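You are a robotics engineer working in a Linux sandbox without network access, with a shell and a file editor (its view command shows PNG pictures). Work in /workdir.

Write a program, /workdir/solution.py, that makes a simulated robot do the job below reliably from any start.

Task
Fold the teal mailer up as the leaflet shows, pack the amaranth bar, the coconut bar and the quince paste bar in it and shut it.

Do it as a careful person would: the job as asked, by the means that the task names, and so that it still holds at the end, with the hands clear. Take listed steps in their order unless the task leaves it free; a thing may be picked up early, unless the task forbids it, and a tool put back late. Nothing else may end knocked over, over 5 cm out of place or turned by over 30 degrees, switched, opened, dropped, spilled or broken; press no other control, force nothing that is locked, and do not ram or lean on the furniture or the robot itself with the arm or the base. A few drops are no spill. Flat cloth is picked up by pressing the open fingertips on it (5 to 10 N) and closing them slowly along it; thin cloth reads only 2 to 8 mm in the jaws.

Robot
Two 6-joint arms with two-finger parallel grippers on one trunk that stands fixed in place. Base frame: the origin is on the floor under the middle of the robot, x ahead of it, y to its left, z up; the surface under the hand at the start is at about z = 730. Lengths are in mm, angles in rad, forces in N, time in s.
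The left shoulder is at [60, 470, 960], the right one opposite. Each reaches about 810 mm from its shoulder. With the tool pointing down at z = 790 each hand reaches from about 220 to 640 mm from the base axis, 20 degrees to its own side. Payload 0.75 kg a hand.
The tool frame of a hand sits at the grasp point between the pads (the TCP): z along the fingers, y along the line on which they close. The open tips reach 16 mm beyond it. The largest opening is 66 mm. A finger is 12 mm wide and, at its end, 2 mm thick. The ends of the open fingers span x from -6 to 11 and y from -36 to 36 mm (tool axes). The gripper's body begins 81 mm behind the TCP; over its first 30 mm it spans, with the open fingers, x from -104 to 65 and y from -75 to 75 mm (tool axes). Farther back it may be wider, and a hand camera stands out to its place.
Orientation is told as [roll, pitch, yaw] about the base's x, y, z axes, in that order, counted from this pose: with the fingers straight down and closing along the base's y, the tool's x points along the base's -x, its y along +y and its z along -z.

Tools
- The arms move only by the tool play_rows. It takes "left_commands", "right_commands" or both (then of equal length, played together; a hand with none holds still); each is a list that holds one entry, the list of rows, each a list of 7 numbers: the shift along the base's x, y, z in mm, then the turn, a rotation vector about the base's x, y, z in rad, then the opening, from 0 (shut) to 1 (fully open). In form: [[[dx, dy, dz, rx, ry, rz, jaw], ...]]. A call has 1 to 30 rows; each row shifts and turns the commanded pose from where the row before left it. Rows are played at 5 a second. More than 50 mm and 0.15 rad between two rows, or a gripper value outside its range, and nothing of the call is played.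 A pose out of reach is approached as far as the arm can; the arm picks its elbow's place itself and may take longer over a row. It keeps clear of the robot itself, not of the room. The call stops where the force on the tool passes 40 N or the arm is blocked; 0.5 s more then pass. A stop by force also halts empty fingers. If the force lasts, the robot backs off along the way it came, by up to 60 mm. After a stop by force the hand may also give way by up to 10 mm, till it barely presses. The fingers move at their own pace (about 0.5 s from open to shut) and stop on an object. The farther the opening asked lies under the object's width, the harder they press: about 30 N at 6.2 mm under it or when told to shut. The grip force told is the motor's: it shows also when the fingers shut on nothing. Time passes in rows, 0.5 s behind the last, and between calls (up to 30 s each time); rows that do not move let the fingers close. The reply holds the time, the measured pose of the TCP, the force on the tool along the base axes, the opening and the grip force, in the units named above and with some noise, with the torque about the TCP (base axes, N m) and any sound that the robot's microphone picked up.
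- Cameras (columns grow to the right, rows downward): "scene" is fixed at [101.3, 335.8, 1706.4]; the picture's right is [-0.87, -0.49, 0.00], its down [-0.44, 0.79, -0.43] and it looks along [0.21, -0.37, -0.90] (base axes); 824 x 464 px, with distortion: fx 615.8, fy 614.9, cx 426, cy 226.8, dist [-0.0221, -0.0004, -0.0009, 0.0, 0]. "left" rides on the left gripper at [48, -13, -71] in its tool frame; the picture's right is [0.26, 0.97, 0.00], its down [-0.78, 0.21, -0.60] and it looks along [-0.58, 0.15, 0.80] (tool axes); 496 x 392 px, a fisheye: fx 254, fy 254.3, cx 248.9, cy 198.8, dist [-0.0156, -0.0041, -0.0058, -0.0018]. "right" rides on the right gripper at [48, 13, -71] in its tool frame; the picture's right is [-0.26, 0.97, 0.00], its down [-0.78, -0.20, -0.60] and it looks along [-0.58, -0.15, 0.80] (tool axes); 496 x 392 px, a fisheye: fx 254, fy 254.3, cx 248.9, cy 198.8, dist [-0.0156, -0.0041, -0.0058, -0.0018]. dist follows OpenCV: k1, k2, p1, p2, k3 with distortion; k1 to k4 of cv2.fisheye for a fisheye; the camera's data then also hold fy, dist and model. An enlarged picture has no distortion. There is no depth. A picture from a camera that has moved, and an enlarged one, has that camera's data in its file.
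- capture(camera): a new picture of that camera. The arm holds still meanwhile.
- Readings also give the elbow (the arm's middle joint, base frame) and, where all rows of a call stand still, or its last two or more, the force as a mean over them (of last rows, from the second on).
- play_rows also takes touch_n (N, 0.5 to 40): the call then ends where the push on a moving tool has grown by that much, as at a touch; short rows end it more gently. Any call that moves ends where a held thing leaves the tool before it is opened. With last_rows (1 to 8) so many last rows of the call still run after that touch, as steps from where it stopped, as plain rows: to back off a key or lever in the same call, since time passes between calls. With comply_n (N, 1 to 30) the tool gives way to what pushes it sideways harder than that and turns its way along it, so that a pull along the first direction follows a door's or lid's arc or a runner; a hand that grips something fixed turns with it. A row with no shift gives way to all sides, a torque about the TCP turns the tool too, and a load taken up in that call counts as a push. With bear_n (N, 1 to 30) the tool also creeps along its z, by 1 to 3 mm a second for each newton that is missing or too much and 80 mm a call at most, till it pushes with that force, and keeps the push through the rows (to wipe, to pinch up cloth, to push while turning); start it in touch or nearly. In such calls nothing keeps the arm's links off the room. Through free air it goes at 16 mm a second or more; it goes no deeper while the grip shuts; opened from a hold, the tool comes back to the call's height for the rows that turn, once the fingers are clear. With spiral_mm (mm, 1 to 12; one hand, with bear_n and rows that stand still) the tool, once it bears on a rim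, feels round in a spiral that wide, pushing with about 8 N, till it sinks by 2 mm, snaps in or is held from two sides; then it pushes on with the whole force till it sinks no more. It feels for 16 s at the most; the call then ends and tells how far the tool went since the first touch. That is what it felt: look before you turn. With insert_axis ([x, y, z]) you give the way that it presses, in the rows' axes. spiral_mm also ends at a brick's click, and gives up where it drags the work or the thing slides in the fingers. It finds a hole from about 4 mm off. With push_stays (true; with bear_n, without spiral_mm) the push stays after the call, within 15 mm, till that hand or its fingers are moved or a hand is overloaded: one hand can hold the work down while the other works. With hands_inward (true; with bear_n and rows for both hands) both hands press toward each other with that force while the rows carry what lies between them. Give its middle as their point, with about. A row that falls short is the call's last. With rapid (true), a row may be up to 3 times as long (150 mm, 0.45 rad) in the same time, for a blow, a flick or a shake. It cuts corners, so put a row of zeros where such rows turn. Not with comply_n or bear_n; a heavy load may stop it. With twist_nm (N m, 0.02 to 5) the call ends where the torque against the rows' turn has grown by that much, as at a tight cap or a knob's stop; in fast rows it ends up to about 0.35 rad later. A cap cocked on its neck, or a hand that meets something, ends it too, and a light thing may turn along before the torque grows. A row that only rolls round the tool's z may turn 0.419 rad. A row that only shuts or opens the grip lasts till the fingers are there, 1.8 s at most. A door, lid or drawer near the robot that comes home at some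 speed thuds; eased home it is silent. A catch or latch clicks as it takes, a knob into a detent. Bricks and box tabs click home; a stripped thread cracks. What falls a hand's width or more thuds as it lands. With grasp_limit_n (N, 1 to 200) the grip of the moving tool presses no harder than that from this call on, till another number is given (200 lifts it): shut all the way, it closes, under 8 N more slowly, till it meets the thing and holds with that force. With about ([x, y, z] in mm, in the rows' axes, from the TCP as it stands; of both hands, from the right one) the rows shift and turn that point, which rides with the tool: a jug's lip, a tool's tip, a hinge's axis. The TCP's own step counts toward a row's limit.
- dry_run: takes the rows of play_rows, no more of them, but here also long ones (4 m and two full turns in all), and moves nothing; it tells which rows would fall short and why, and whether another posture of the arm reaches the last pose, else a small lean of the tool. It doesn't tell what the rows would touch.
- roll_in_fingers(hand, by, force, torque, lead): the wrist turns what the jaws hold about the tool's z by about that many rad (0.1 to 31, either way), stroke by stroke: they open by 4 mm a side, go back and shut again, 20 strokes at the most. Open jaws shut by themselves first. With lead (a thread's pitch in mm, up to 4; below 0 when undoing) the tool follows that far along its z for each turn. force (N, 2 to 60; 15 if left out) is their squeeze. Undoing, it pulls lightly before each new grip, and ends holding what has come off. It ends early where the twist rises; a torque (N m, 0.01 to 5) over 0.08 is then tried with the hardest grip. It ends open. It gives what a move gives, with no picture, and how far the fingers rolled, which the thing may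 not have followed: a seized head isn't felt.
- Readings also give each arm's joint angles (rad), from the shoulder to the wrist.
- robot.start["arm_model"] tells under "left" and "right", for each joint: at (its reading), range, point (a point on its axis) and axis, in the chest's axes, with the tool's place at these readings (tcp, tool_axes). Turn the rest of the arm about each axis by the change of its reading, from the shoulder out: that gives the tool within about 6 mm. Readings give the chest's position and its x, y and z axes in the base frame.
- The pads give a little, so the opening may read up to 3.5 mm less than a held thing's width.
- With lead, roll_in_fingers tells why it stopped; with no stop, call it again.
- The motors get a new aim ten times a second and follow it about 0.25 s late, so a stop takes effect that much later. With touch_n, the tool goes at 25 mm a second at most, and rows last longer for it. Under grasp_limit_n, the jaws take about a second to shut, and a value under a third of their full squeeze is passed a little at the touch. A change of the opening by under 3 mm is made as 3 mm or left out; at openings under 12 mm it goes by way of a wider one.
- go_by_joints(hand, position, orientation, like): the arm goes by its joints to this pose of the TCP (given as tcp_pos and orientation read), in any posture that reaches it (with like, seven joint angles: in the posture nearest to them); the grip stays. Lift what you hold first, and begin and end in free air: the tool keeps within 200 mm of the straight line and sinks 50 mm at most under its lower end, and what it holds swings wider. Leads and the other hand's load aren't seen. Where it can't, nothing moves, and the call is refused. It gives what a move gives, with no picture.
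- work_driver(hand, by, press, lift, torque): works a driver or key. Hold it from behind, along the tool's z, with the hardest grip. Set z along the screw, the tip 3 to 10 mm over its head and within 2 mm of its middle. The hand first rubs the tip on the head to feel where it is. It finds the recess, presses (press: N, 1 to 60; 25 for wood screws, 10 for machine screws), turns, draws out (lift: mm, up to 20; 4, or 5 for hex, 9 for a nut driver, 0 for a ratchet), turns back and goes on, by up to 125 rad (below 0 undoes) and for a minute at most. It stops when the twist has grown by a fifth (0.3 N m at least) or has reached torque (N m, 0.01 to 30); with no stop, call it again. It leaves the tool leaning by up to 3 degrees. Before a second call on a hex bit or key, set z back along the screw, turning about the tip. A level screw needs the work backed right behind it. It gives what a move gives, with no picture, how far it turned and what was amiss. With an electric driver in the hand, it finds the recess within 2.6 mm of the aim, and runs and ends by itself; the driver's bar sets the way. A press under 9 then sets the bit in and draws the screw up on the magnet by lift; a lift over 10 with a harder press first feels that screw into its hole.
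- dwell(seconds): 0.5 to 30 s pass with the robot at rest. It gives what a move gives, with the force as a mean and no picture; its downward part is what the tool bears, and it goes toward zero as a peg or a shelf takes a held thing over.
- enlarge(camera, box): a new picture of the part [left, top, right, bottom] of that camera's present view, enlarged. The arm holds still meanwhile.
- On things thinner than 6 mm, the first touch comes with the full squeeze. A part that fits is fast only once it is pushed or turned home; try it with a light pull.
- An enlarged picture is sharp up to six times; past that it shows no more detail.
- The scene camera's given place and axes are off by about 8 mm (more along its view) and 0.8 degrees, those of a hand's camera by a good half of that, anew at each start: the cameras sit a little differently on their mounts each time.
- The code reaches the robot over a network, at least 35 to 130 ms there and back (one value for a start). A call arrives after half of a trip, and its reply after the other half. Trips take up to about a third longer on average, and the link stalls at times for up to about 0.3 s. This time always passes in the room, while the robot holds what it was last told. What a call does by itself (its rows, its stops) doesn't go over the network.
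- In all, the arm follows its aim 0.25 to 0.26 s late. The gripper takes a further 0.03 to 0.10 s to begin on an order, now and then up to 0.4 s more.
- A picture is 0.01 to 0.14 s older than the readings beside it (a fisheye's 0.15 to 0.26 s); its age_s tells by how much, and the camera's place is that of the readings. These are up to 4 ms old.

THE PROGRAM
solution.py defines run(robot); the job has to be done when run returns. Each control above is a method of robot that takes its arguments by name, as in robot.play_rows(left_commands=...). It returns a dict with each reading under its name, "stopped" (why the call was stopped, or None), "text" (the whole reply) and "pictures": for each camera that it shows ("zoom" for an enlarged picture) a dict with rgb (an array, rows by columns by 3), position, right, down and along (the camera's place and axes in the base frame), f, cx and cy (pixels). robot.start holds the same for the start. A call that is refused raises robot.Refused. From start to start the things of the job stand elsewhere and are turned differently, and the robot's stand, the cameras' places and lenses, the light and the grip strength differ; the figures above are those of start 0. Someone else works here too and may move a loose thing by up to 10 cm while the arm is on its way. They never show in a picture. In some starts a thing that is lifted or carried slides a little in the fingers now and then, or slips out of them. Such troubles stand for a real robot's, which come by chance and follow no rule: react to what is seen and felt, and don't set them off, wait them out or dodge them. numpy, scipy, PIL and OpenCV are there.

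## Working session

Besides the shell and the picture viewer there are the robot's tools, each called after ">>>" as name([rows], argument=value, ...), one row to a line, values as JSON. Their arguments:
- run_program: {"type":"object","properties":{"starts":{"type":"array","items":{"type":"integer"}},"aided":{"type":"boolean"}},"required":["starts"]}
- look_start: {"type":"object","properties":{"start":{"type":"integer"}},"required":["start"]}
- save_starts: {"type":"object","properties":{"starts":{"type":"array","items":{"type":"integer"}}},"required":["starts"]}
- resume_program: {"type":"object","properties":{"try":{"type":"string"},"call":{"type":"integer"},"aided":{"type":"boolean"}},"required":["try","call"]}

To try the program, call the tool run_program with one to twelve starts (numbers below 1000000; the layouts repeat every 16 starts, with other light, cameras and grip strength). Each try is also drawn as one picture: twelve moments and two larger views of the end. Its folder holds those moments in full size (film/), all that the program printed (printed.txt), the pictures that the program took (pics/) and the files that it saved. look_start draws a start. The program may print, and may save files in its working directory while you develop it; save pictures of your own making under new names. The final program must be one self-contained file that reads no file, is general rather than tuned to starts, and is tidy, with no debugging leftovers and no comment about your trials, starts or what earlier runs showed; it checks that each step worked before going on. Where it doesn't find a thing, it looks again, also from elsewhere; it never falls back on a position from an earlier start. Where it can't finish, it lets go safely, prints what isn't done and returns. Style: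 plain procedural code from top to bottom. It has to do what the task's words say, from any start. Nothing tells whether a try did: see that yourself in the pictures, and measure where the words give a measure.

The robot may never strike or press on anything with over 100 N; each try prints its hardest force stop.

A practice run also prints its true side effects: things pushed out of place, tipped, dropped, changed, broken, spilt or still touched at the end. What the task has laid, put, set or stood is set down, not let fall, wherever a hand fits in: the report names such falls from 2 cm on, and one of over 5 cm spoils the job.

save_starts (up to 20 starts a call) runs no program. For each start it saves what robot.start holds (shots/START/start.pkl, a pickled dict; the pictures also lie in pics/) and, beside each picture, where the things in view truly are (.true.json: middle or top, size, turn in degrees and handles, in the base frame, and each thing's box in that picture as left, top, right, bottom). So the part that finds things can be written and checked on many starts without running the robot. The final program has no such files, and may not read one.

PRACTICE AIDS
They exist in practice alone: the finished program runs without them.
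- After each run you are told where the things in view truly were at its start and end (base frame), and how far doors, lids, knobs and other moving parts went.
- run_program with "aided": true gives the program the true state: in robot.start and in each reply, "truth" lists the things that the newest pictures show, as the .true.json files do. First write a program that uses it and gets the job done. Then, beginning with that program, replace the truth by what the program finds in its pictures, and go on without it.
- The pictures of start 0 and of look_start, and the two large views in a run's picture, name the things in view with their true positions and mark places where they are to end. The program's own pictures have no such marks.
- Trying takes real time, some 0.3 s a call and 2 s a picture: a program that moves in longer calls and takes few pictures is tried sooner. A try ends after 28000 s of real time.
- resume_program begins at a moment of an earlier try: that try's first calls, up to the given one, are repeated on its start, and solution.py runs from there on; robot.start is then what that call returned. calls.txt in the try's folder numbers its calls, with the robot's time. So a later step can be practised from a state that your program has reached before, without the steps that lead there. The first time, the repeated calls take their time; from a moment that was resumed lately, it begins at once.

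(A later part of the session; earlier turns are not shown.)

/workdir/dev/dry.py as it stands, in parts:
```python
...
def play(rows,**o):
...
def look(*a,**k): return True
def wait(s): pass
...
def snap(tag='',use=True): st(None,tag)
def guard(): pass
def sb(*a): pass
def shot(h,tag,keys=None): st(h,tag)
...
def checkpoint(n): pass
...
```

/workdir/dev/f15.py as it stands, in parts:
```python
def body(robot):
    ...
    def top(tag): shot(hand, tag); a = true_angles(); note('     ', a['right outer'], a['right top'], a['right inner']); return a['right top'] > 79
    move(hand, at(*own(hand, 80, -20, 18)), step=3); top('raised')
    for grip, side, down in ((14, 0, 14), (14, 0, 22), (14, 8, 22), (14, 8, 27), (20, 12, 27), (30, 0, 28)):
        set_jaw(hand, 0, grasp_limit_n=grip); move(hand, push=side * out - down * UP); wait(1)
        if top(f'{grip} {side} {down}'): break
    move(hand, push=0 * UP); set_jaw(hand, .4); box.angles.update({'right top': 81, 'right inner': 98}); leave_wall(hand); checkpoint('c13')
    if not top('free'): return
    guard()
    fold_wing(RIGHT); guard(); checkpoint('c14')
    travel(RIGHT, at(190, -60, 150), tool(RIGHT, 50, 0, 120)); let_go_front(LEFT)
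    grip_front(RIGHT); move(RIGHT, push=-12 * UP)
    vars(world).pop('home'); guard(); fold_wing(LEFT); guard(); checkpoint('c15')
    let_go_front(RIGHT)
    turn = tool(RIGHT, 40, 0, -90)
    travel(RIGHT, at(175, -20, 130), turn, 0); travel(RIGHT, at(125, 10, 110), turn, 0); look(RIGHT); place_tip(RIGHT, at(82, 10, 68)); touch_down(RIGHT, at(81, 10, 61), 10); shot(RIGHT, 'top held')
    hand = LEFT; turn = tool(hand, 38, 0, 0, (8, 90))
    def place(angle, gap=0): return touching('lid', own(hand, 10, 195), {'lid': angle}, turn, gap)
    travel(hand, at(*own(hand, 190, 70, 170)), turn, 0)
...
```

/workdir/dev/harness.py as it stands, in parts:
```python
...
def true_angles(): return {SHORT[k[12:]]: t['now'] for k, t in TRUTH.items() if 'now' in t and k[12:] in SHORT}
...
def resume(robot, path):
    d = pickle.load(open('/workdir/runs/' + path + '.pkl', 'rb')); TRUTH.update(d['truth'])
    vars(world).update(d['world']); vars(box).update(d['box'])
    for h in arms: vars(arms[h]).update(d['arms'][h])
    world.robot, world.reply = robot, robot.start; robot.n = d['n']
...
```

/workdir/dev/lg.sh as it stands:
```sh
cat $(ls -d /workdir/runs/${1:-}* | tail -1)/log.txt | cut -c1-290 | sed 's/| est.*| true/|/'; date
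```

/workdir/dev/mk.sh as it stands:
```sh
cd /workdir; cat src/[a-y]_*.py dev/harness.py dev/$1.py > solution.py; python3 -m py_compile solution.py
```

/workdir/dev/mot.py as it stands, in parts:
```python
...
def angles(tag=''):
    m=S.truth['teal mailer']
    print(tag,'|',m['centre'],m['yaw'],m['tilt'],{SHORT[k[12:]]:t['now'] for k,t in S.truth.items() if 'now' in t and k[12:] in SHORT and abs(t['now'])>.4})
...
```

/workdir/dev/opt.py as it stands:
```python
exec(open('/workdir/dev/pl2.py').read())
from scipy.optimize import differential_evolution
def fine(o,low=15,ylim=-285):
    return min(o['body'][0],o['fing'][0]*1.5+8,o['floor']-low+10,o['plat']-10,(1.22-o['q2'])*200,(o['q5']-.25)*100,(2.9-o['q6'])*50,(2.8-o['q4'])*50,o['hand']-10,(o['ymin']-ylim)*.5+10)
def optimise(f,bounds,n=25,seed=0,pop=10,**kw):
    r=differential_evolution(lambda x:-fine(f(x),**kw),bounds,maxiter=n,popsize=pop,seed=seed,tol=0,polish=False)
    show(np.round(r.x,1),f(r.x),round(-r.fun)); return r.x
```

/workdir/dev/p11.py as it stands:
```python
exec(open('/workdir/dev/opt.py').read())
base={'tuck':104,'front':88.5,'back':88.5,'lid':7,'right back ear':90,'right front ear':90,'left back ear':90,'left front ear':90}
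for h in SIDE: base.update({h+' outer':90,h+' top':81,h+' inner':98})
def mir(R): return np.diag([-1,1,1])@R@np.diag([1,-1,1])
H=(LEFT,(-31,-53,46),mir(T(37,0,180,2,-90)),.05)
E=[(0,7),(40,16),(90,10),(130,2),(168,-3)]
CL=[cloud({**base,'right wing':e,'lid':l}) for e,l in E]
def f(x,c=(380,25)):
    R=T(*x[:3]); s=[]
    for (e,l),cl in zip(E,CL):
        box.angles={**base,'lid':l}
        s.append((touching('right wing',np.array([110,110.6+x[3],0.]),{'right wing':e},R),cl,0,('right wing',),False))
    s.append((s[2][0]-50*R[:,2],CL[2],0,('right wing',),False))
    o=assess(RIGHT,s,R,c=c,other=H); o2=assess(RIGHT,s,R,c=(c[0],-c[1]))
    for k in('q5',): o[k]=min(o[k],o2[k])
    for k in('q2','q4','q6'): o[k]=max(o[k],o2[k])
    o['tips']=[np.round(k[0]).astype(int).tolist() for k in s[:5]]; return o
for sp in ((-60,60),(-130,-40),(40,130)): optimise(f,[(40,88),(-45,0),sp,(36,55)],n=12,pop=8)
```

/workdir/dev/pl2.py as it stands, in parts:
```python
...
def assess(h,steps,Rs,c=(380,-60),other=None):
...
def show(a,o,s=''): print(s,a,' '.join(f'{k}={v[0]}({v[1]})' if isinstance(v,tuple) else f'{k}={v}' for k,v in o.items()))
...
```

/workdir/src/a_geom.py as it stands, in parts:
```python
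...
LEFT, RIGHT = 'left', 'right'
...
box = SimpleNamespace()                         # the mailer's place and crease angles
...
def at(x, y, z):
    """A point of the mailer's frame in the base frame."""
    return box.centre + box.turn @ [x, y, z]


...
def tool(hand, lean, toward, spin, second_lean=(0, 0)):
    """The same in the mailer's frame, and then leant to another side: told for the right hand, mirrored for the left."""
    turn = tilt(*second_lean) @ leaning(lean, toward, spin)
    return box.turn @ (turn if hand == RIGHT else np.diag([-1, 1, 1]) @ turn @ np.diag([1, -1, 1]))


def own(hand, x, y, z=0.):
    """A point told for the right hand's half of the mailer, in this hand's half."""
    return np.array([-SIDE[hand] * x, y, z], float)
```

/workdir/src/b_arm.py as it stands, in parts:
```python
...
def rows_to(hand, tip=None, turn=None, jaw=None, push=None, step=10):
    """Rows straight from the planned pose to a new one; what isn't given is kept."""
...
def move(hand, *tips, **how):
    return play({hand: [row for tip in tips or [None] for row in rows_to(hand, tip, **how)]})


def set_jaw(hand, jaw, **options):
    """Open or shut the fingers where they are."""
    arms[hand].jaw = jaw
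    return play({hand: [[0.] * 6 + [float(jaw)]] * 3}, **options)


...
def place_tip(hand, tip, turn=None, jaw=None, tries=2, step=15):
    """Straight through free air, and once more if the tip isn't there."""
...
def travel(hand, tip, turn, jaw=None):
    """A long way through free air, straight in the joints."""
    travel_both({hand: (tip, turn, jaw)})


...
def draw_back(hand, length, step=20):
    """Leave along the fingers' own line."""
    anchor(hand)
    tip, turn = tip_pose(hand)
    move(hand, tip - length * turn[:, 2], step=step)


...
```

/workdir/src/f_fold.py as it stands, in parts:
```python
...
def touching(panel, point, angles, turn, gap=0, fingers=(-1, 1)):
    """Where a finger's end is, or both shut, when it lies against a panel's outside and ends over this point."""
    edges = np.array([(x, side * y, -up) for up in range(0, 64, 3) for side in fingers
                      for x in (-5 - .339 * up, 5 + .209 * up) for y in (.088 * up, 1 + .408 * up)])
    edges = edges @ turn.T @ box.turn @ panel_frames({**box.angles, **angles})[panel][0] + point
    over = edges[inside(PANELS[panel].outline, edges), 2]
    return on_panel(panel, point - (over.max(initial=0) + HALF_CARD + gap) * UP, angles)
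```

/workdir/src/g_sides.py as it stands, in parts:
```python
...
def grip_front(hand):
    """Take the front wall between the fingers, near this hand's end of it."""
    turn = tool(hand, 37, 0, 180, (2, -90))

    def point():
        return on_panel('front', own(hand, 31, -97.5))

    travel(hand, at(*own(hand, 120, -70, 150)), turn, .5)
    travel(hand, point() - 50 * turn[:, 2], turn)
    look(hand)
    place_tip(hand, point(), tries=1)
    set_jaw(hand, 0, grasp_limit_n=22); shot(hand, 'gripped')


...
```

>>> resume_program(try="051_start15", call=315, aided=true)

```text
start 15: the program ran to its end; ended at 736 s after 56 calls; force stops 0; side effects: gift box front is still touched; picture: runs/052_start15/film.png
truly, at the start (base frame, mm): teal mailer middle [295.0, -44.0, 731.0], turned -120.0 degrees; amaranth bar middle [446.0, 205.0, 738.0], turned -85.0 degrees; teal mailer inside top [299.0, -46.0, 733.0], turned -120.0 degrees; coconut bar middle [249.0, 225.0, 738.0], turned -98.0 degrees; quince paste bar middle [563.0, 185.0, 738.0], turned 134.0 degrees; teal mailer front wall middle [225.0, -5.0, 731.0], turned to 0.0 degrees (shut 90.0, open 0.0); teal mailer back wall middle [366.0, -85.0, 731.0], turned to -0.0 degrees (shut 90.0, open 0.0); teal mailer left outer wall middle [351.0, 54.0, 731.0], turned to -0.0 degrees (shut 90.0, open 0.0); teal mailer left inner wall middle [383.0, 110.0, 731.0], turned to -0.0 degrees (shut 90.0, open 0.0); teal mailer left front ear middle [277.0, 84.0, 731.0], turned to -0.0 degrees (shut 90.0, open 0.0); teal mailer right outer wall middle [239.0, -143.0, 731.0], turned to -0.0 degrees (shut 90.0, open 0.0); teal mailer left back ear middle [415.0, 5.0, 731.0], turned to 0.0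 degrees (shut 90.0, open 0.0); teal mailer right front ear middle [175.0, -94.0, 731.0], turned to -0.0 degrees (shut 90.0, open 0.0); teal mailer left wall top middle [368.0, 82.0, 731.0], turned to -0.0 degrees (shut 90.0, open 0.0); teal mailer right back ear middle [314.0, -173.0, 731.0], turned to 0.0 degrees (shut 90.0, open 0.0); teal mailer right wall top middle [223.0, -171.0, 731.0], turned to -0.0 degrees (shut 90.0, open 0.0)
truly, at the end (base frame, mm): teal mailer middle [364.0, 29.0, 733.0], turned -87.0 degrees; amaranth bar middle [446.0, 205.0, 738.0], turned -85.0 degrees; teal mailer inside top [368.0, 29.0, 735.0], turned -87.0 degrees; coconut bar middle [249.0, 225.0, 738.0], turned -98.0 degrees; quince paste bar middle [563.0, 185.0, 738.0], turned 134.0 degrees; teal mailer front wall middle [312.0, 25.0, 761.0], turned to 90.4 degrees (shut 90.0, open 0.0); teal mailer right inner wall middle [368.0, -48.0, 764.0], turned to 97.6 degrees (shut 90.0, open 0.0); teal mailer right wall top middle [367.0, -52.0, 792.0], turned to 81.6 degrees (shut 90.0, open 0.0); teal mailer right outer wall middle [368.0, -55.0, 763.0], turned to 89.6 degrees (shut 90.0, open 0.0); teal mailer left lid wing middle [388.0, 121.0, 841.0], turned to 26.4 degrees (shut 90.0, open 0.0); teal mailer left wall top middle [358.0, 109.0, 793.0], turned to 80.5 degrees (shut 90.0, open 0.0); teal mailer back wall middle [414.0, 32.0, 764.0], turned to 91.0 degrees (shut 90.0, open 0.0); teal mailer lid middle [403.0, 31.0, 842.0], turned to 8.9 degrees (shut 90.0, open 0.0); teal mailer right lid wing middle [404.0, -62.0, 841.0], turned to 13.5 degrees (shut 90.0, open 0.0); teal mailer left front ear middle [330.0, 107.0, 760.0], turned to 89.5 degrees (shut 90.0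, open 0.0); teal mailer tuck flap middle [370.0, 29.0, 880.0], turned to 103.3 degrees (shut 90.0, open 0.0)
truly, parts that move: teal mailer front wall turns from 90 (shut) to 0 (open) degrees: 0 at the start, 0 to 91.3 on the way, 90.4 at the end; teal mailer back wall turns from 90 (shut) to 0 (open) degrees: -0 at the start, -0 to 91 on the way, 91 at the end; teal mailer left outer wall turns from 90 (shut) to 0 (open) degrees: -0 at the start, -0 to 89.6 on the way, 89.6 at the end; teal mailer left inner wall turns from 90 (shut) to 0 (open) degrees: -0 at the start, -0 to 98.8 on the way, 98.7 at the end; teal mailer left front ear turns from 90 (shut) to 0 (open) degrees: -0 at the start, -0 to 89.5 on the way, 89.5 at the end; teal mailer right outer wall turns from 90 (shut) to 0 (open) degrees: -0 at the start, -0 to 90.4 on the way, 89.6 at the end; teal mailer left back ear turns from 90 (shut) to 0 (open) degrees: 0 at the start, 0 to 89.4 on the way, 89.4 at the end; teal mailer right front ear turns from 90 (shut) to 0 (open) degrees: -0 at the start, -0 to 91.2 on the way, 89.5 at the end
```

```bash
cd /workdir; sh dev/lg.sh
```

```text
[318 t=626] resynced RFear=90 Router=90 Rinner=108 Rtop=70 RBear=90 [377.0, 37.0] -89.0 0 tip [ 78.6 -18.9  12.9] miss [0. 0. 0.] F [ 1 -1  0] w 12.9
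[319 t=626] resynced  [377.0, 37.0] -89.0 0 tip [-24.3 -57.6  44.7] miss [0.  0.1 0.1] F [-1 -2 -1] w 2.6
-0.5, 0.0]
right_wrist_torque: [0.15, -0.09, 0.03]
right_width: 12.9
right_gripper_force: 0.2
right_joint angles: [1.026, 0.784, 0.0, 1.405, -0.187, 0.848, -2.009]
right_elbow: [190.9, -253.0, 1131.2]
chest position: [-0.1, -0.0, 960.0]
chest axes: [[1.0, 0.0, 0.0], [0.0, 1.0, 0.0], [0.0, 0.0, 1.0]]
[321 t=628] pressing  [377.0, 37.0] -89.0 0 tip [-24.3 -57.7  44.4] miss [ 0.1  0.  -0.2] F [ 3  2 17] w 2.6
[323 t=630] raised Rinner=105 Rtop=75 [377.0, 37.0] -89.0 1 tip [ 80.  -20.2  17.1] miss [ 0.  -0.2 -0.9] F [-6  3 -3] w 12.9
      89.8 74.8 105.4
[327 t=635] 14 0 14  [376.0, 36.0] -90.0 0 tip [ 79.  -22.7  16.9] miss [-1.  -2.7 -1.1] F [-9  2 11] w 8.5
      89.8 75.8 104.5
[331 t=639] 14 0 22 Rinner=101 Rtop=80 [376.0, 36.0] -90.0 0 tip [ 79.3 -23.1  16.1] miss [-0.7 -3.1 -1.9] F [-13   5  17] w 8.5
      89.7 79.6 100.8
[335 t=645] left wall Rinner=99 [376.0, 37.0] -89.0 1 tip [111.  -44.1 120.2] miss [1.  0.9 0.2] F [-5  3 -1] w 26.6
CHECKPOINT c13 after call 335 clock 644.9
[336 t=645] free  [376.0, 37.0] -89.0 1 tip [111.  -44.1 120.2] miss [1.  0.9 0.2] F [-5  3 -1] w 26.6
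      89.6 80.1 99.1
look right 24 [2.2 1.1 1.7] moved [4.5 5.1 2. ] offset [0.4 0.1 0. ]
  TEXT 342 heard: click
[343 t=666] wing 90 Rtop=81 front=91 Rwing=35 [376.0, 38.0] -89.0 4 tip [83.2 28.1 96.2] miss [ 7.7 12.9  3.9] F [7 2 3] w 0.0
[345 t=668] wing top lid=13 Rwing=43 [383.0, 47.0] -83.0 3 tip [48.9 58.5 97.5] miss [11.8 13.8 -0.1] F [14  0  4] w 0.0
[349 t=687] right wing lid=9 back=91 Rwing=23 [372.0, 36.0] -93.0 3 tip [142.2   3.8 133.3] miss [-1.1 -0.4  2.7] F [-3  3 -3] w 0.0
CHECKPOINT c14 after call 349 clock 687.2
look right 27 [2.4 0.6 2.3] moved [ 3.9 -7.6  0.7] offset [0.4 0.1 0. ]
[359 t=702] gripped Rwing=21 [375.0, 34.0] -90.0 1 tip [ 29.2 -58.6  44.6] miss [-1.2  0.8 -0.9] F [ 3 -1  4] w 2.6
look left 10 [4.6 1.3 2.1] moved [-1.3 -0.9 -0.4] offset [0.  0.  6.4]
[365 t=713] wing 90 Lwing=56 Rwing=20 [374.0, 33.0] -90.0 5 tip [-81.6  25.8  96.5] miss [-6.1 10.5  4.2] F [-7  3 -2] w 0.0
[367 t=716] wing top Lwing=43 [378.0, 19.0] -97.0 3 tip [-47.1  55.6  97.7] miss [-10.1  11.    0.1] F [-13  -1   4] w 0.0
[371 t=735] left wing Lwing=26 Rwing=14 [364.0, 29.0] -87.0 2 tip [-141.4    3.2  130.6] miss [1.1 1.  2.1] F [ 2  3 -4] w 0.0
Traceback (most recent call last):
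  File "solution.py", line 1129, in run
    try: body(Spy(robot))
         ~~~~^^^^^^^^^^^^
  File "solution.py", line 1162, in body
    vars(world).pop('home'); guard(); fold_wing(LEFT); guard(); checkpoint('c15')
                                                       ~~~~~^^
  File "solution.py", line 1140, in guard
    if d > 12 or abs(m['yaw'] + 90) > 6: raise GiveUp('box moved')
                                         ^^^^^^^^^^^^^^^^^^^^^^^^^
<run_path>.GiveUp: box moved

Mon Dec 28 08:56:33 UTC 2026
```

```bash
cd /workdir; python3 - <<'E'
s=open('dev/p11.py').read()
a=s.index("def f(x")
s=s[:a]+'''def f(x,c=(380,25)):
    s=[];Rs=[]
    for (e,l),cl in zip(E,CL):
        box.angles={**base,'lid':l}; t=np.interp(e,[20,130],[x[1],x[4]]); R=T(x[0],t,x[2]+t); Rs.append(R)
        s.append((touching('right wing',np.array([110,110.6+x[3],0.]),{'right wing':e},R),cl,0,('right wing',),False))
    s.append((s[0][0]-50*Rs[0][:,2],CL[0],0,('right wing',),False)); Rs.append(Rs[0])
    o=assess(RIGHT,s,Rs,c=c,other=H); o2=assess(RIGHT,s,Rs,c=(c[0],-c[1]))
    for k in('q5',): o[k]=min(o[k],o2[k])
    for k in('q2','q4','q6'): o[k]=max(o[k],o2[k])
    o['tips']=[np.round(k[0]).astype(int).tolist() for k in s[:5]]; return o
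for x in ((64,30,88,37,-16),(55,30,88,37,-20),(55,35,88,37,-20),(60,28,-90,37,-24),(50,35,-90,40,-24),(60,35,0,40,-24)): show(x,f(x))
'''
open('dev/p11.py','w').write(s)
E
python3 dev/p11.py
```

```text
 (64, 30, 88, 37, -16) body=34(rail/tuck@4) fing=8(lid@4) floor=61 plat=65 q5=0.63 q2=0.91 q6=2.6 q4=2.3 hand=99 deep=0 ymin=999 ymax=-999 tips=[[110, 55, 96], [104, 23, 90], [74, 10, 90], [51, 21, 96], [36, 42, 97]]
 (55, 30, 88, 37, -20) body=29(rail/tuck@4) fing=-2(tuck@4) floor=80 plat=63 q5=0.4 q2=0.84 q6=2.7 q4=2.1 hand=98 deep=0 ymin=999 ymax=-999 tips=[[110, 55, 96], [104, 23, 90], [74, 10, 90], [51, 21, 96], [36, 42, 97]]
 (55, 35, 88, 37, -20) body=29(rail/tuck@4) fing=-2(tuck@4) floor=79 plat=63 q5=0.4 q2=0.89 q6=2.7 q4=2.1 hand=98 deep=0 ymin=999 ymax=-999 tips=[[110, 55, 96], [104, 23, 90], [74, 10, 90], [51, 21, 96], [36, 42, 97]]
 (60, 28, -90, 37, -24) body=31(rail/tuck@4) fing=3(tuck@4) floor=70 plat=83 q5=0.47 q2=0.88 q6=1.2 q4=2.5 hand=99 deep=0 ymin=999 ymax=-999 tips=[[110, 56, 96], [104, 23, 90], [75, 10, 90], [50, 22, 96], [36, 42, 97]]
 (50, 35, -90, 40, -24) body=28(rail/tuck@4) fing=-10(tuck@4) floor=93 plat=102 q5=0.27 q2=0.87 q6=0.8 q4=2.0 hand=91 deep=0 ymin=999 ymax=-999 tips=[[110, 55, 99], [104, 22, 92], [74, 10, 93], [50, 21, 99], [36, 43, 100]]
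 (60, 35, 0, 40, -24) body=31(rail/tuck@4) fing=0(tuck@4) floor=84 plat=85 q5=0.45 q2=0.92 q6=2.7 q4=2.5 hand=97 deep=0 ymin=999 ymax=-999 tips=[[110, 53, 99], [103, 22, 92], [76, 10, 93], [51, 21, 99], [36, 45, 100]]
```

```bash
cd /workdir; cat > src/h_lid.py <<'E'


# ---------------------------------------------------------------- the lid

def fold_wing(hand, top=165):
    """Push a wing round with the shut fingers, which turn along with it."""
    name, lid = hand + ' wing', box.angles['lid']

    def pose(angle, give=0, gap=0):
        toward = np.interp(angle, [20, 130], [30, -16])
        turn = tool(hand, 64, toward, 88 + toward)
        return touching(name, own(hand, 110, 148), {name: angle, 'lid': lid + give}, turn, gap), turn

    tip, turn = pose(0, 0, 10)
    travel(hand, at(*own(hand, 220, 40, 150)), turn, 0)
    travel(hand, tip - 40 * turn[:, 2], turn)
    look(hand)
    place_tip(hand, *pose(0, 0, 10), tries=1)
    for part in (((0, 0), (20, 8), (45, 10)), ((70, 7), (90, 3)), ((115, -2), (140, -6), (top, -9))):
        play({hand: [row for stop in part for row in rows_to(hand, *pose(*stop), step=9)]}); shot(hand, 'wing')
    wait(15)
    move(hand, *[pose(angle, -4, 3)[0] for angle in (135, 110, 85)], step=12)
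    draw_back(hand, 70)
    box.angles[name] = 95; shot(hand, name)
E
python3 - <<'E'
s=open('dev/f15.py').read()
a=s.index("    resume"); b=s.index("    fold_wing(RIGHT)")
s=s[:a]+"    resume(robot, '052_start15/c13'); set_jaw(LEFT, 0, grasp_limit_n=30)\n"+s[b:]
s=s.replace("checkpoint('c14')","checkpoint('c14')\n    if true_angles()['right wing'] < 70: return")
open('dev/f15.py','w').write(s)
E
sed -i 's/set_jaw(hand, 0, grasp_limit_n=22)/set_jaw(hand, 0, grasp_limit_n=30)/' src/g_sides.py
sh dev/mk.sh f15; sed -i 's/^def guard(): pass/def guard(): world.home=0\ndef true_angles(): return box.angles/' dev/dry.py; python3 dev/dry.py "{'lid 40':{'lid':40},'lid 56':{'lid':56},'lid 90':{'lid':90}}" | cut -c1-150 | grep -v '^--'
```

```text
r  7 body (5, 'cube/right wing') fing (-8, 'right wing') hand 99 low 65 plat 76 q2 0.66 q3 1.82 q5 0.59 q4 2.3 q6 2.3
r  6 body (7, 'cube/right wing') fing (1, 'right wing') hand 99 low 69 plat 65 q2 0.63 q3 1.88 q5 0.60 q4 2.3 q6 2.1
r place_tip 4 body (2, 'rail/right wing') fing (8, 'right inner') hand 99 low 64 plat 62 q2 0.62 q3 1.79 q5 0.36 q4 1.1 q6 1.5
r  3 body (2, 'rail/right wing') fing (-2, 'front') hand 99 low 64 plat 63 q2 0.62 q3 1.79 q5 0.36 q4 1.1 q6 1.5
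l  7 body (5, 'cube/left wing') fing (-6, 'left wing') hand 99 low 65 plat 79 q2 0.60 q3 1.98 q5 0.77 q4 2.2 q6 2.2
l  6 body (7, 'cube/left wing') fing (1, 'left wing') hand 99 low 69 plat 68 q2 0.58 q3 2.03 q5 0.79 q4 2.2 q6 2.1
r  3 body (2, 'rail/right wing') fing (-2, 'front') hand 99 low 64 plat 63 q2 0.62 q3 1.79 q5 0.36 q4 1.1 q6 1.5
```

>>> resume_program(try="052_start15", call=335, aided=true)

```text
start 15: the program ran to its end; ended at 707 s after 28 calls; force stops 0; side effects: none; picture: runs/053_start15/film.png
truly, at the start (base frame, mm): teal mailer middle [295.0, -44.0, 731.0], turned -120.0 degrees; amaranth bar middle [446.0, 205.0, 738.0], turned -85.0 degrees; teal mailer inside top [299.0, -46.0, 733.0], turned -120.0 degrees; coconut bar middle [249.0, 225.0, 738.0], turned -98.0 degrees; quince paste bar middle [563.0, 185.0, 738.0], turned 134.0 degrees; teal mailer front wall middle [225.0, -5.0, 731.0], turned to 0.0 degrees (shut 90.0, open 0.0); teal mailer back wall middle [366.0, -85.0, 731.0], turned to -0.0 degrees (shut 90.0, open 0.0); teal mailer left outer wall middle [351.0, 54.0, 731.0], turned to -0.0 degrees (shut 90.0, open 0.0); teal mailer left inner wall middle [383.0, 110.0, 731.0], turned to -0.0 degrees (shut 90.0, open 0.0); teal mailer left front ear middle [277.0, 84.0, 731.0], turned to -0.0 degrees (shut 90.0, open 0.0); teal mailer right outer wall middle [239.0, -143.0, 731.0], turned to -0.0 degrees (shut 90.0, open 0.0); teal mailer left back ear middle [415.0, 5.0, 731.0], turned to 0.0 degrees (shut 90.0, open 0.0); teal mailer right front ear middle [175.0, -94.0, 731.0], turned to -0.0 degrees (shut 90.0, open 0.0); teal mailer left wall top middle [368.0, 82.0, 731.0], turned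 to -0.0 degrees (shut 90.0, open 0.0); teal mailer right back ear middle [314.0, -173.0, 731.0], turned to 0.0 degrees (shut 90.0, open 0.0); teal mailer right wall top middle [223.0, -171.0, 731.0], turned to -0.0 degrees (shut 90.0, open 0.0)
truly, at the end (base frame, mm): teal mailer middle [382.0, 61.0, 731.0], turned -77.0 degrees; amaranth bar middle [446.0, 205.0, 738.0], turned -85.0 degrees; teal mailer inside top [386.0, 62.0, 733.0], turned -77.0 degrees; coconut bar middle [249.0, 225.0, 738.0], turned -98.0 degrees; quince paste bar middle [563.0, 185.0, 738.0], turned 134.0 degrees; teal mailer front wall middle [332.0, 50.0, 761.0], turned to 90.1 degrees (shut 90.0, open 0.0); teal mailer right front ear middle [372.0, -23.0, 760.0], turned to 89.4 degrees (shut 90.0, open 0.0); teal mailer left wall top middle [364.0, 139.0, 791.0], turned to 80.5 degrees (shut 90.0, open 0.0); teal mailer right wall top middle [400.0, -17.0, 791.0], turned to 81.7 degrees (shut 90.0, open 0.0); teal mailer right inner wall middle [399.0, -13.0, 763.0], turned to 97.5 degrees (shut 90.0, open 0.0); teal mailer left lid wing middle [406.0, 163.0, 840.0], turned to 0.1 degrees (shut 90.0, open 0.0); teal mailer right outer wall middle [401.0, -20.0, 761.0], turned to 89.6 degrees (shut 90.0, open 0.0); teal mailer tuck flap middle [398.0, 65.0, 881.0], turned to 103.3 degrees (shut 90.0, open 0.0); teal mailer left front ear middle [336.0, 133.0, 760.0], turned to 89.5 degrees (shut 90.0, open 0.0); teal mailer left inner wall middle [365.0, 136.0, 763.0], turned to 98.7 degrees (shut 90.0, open 0.0); teal mailer left outer wall middle [364.0, 143.0, 761.0], turned to 89.6 degrees (shut 90.0, open 0.0)
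truly, parts that move: teal mailer front wall turns from 90 (shut) to 0 (open) degrees: 0 at the start, 0 to 91.3 on the way, 90.1 at the end; teal mailer back wall turns from 90 (shut) to 0 (open) degrees: -0 at the start, -0 to 89.2 on the way, 89.2 at the end; teal mailer left outer wall turns from 90 (shut) to 0 (open) degrees: -0 at the start, -0 to 89.6 on the way, 89.6 at the end; teal mailer left inner wall turns from 90 (shut) to 0 (open) degrees: -0 at the start, -0 to 98.8 on the way, 98.7 at the end; teal mailer left front ear turns from 90 (shut) to 0 (open) degrees: -0 at the start, -0 to 89.5 on the way, 89.5 at the end; teal mailer right outer wall turns from 90 (shut) to 0 (open) degrees: -0 at the start, -0 to 89.8 on the way, 89.6 at the end; teal mailer left back ear turns from 90 (shut) to 0 (open) degrees: 0 at the start, 0 to 89.4 on the way, 89.4 at the end; teal mailer right front ear turns from 90 (shut) to 0 (open) degrees: -0 at the start, -0 to 89.5 on the way, 89.4 at the end
```

```bash
cd /workdir; sh dev/lg.sh
```

```text
look right 70 [0.7 1.3 0.8] moved [ 5.4  9.1 -0.5] offset [0.4 0.1 0. ]
[344 t=668] wing front=91 Rwing=32 [376.0, 38.0] -89.0 3 tip [103.7  29.5  92.2] miss [2.1 5.1 2.7] F [-1  7 -2] w 0.0
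  TEXT 345 heard: click
[346 t=670] wing Rtop=82 Rwing=89 [376.0, 38.0] -89.0 2 tip [75.1 16.2 91.9] miss [1.1 1.6 0.3] F [ 0  4 -3] w 0.0
[348 t=673] wing front=88 Rwing=168 lid=3 [377.0, 38.0] -89.0 0 tip [36.9 42.4 96.9] miss [-0.2 -2.2 -0.7] F [ 4 -4  2] w 0.0
[352 t=692] right wing Rwing=102 lid=6 [377.0, 38.0] -89.0 0 tip [139.1   4.1 131.7] miss [-1.4  0.4  2.5] F [-3  2 -3] w 0.0
CHECKPOINT c14 after call 352 clock 692.0
look right 18 [0.9 2.6 2.1] moved [ 4.4 -3.3  1.2] offset [ 0.4  0.1 -0.5]
[362 t=705] gripped front=90 Rinner=98 [382.0, 61.0] -77.0 0 tip [ 27.2 -57.7  47.8] miss [  1.9  -5.  -13.1] F [1 0 2] w 0.0
Traceback (most recent call last):
  File "solution.py", line 1133, in run
    try: body(Spy(robot))
         ~~~~^^^^^^^^^^^^
  File "solution.py", line 1155, in body
    vars(world).pop('home'); guard(); fold_wing(LEFT); guard(); checkpoint('c15')
                             ~~~~~^^
  File "solution.py", line 1144, in guard
    if d > 12 or abs(m['yaw'] + 90) > 6: raise GiveUp('box moved')
                                         ^^^^^^^^^^^^^^^^^^^^^^^^^
<run_path>.GiveUp: box moved

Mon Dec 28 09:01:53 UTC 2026
```

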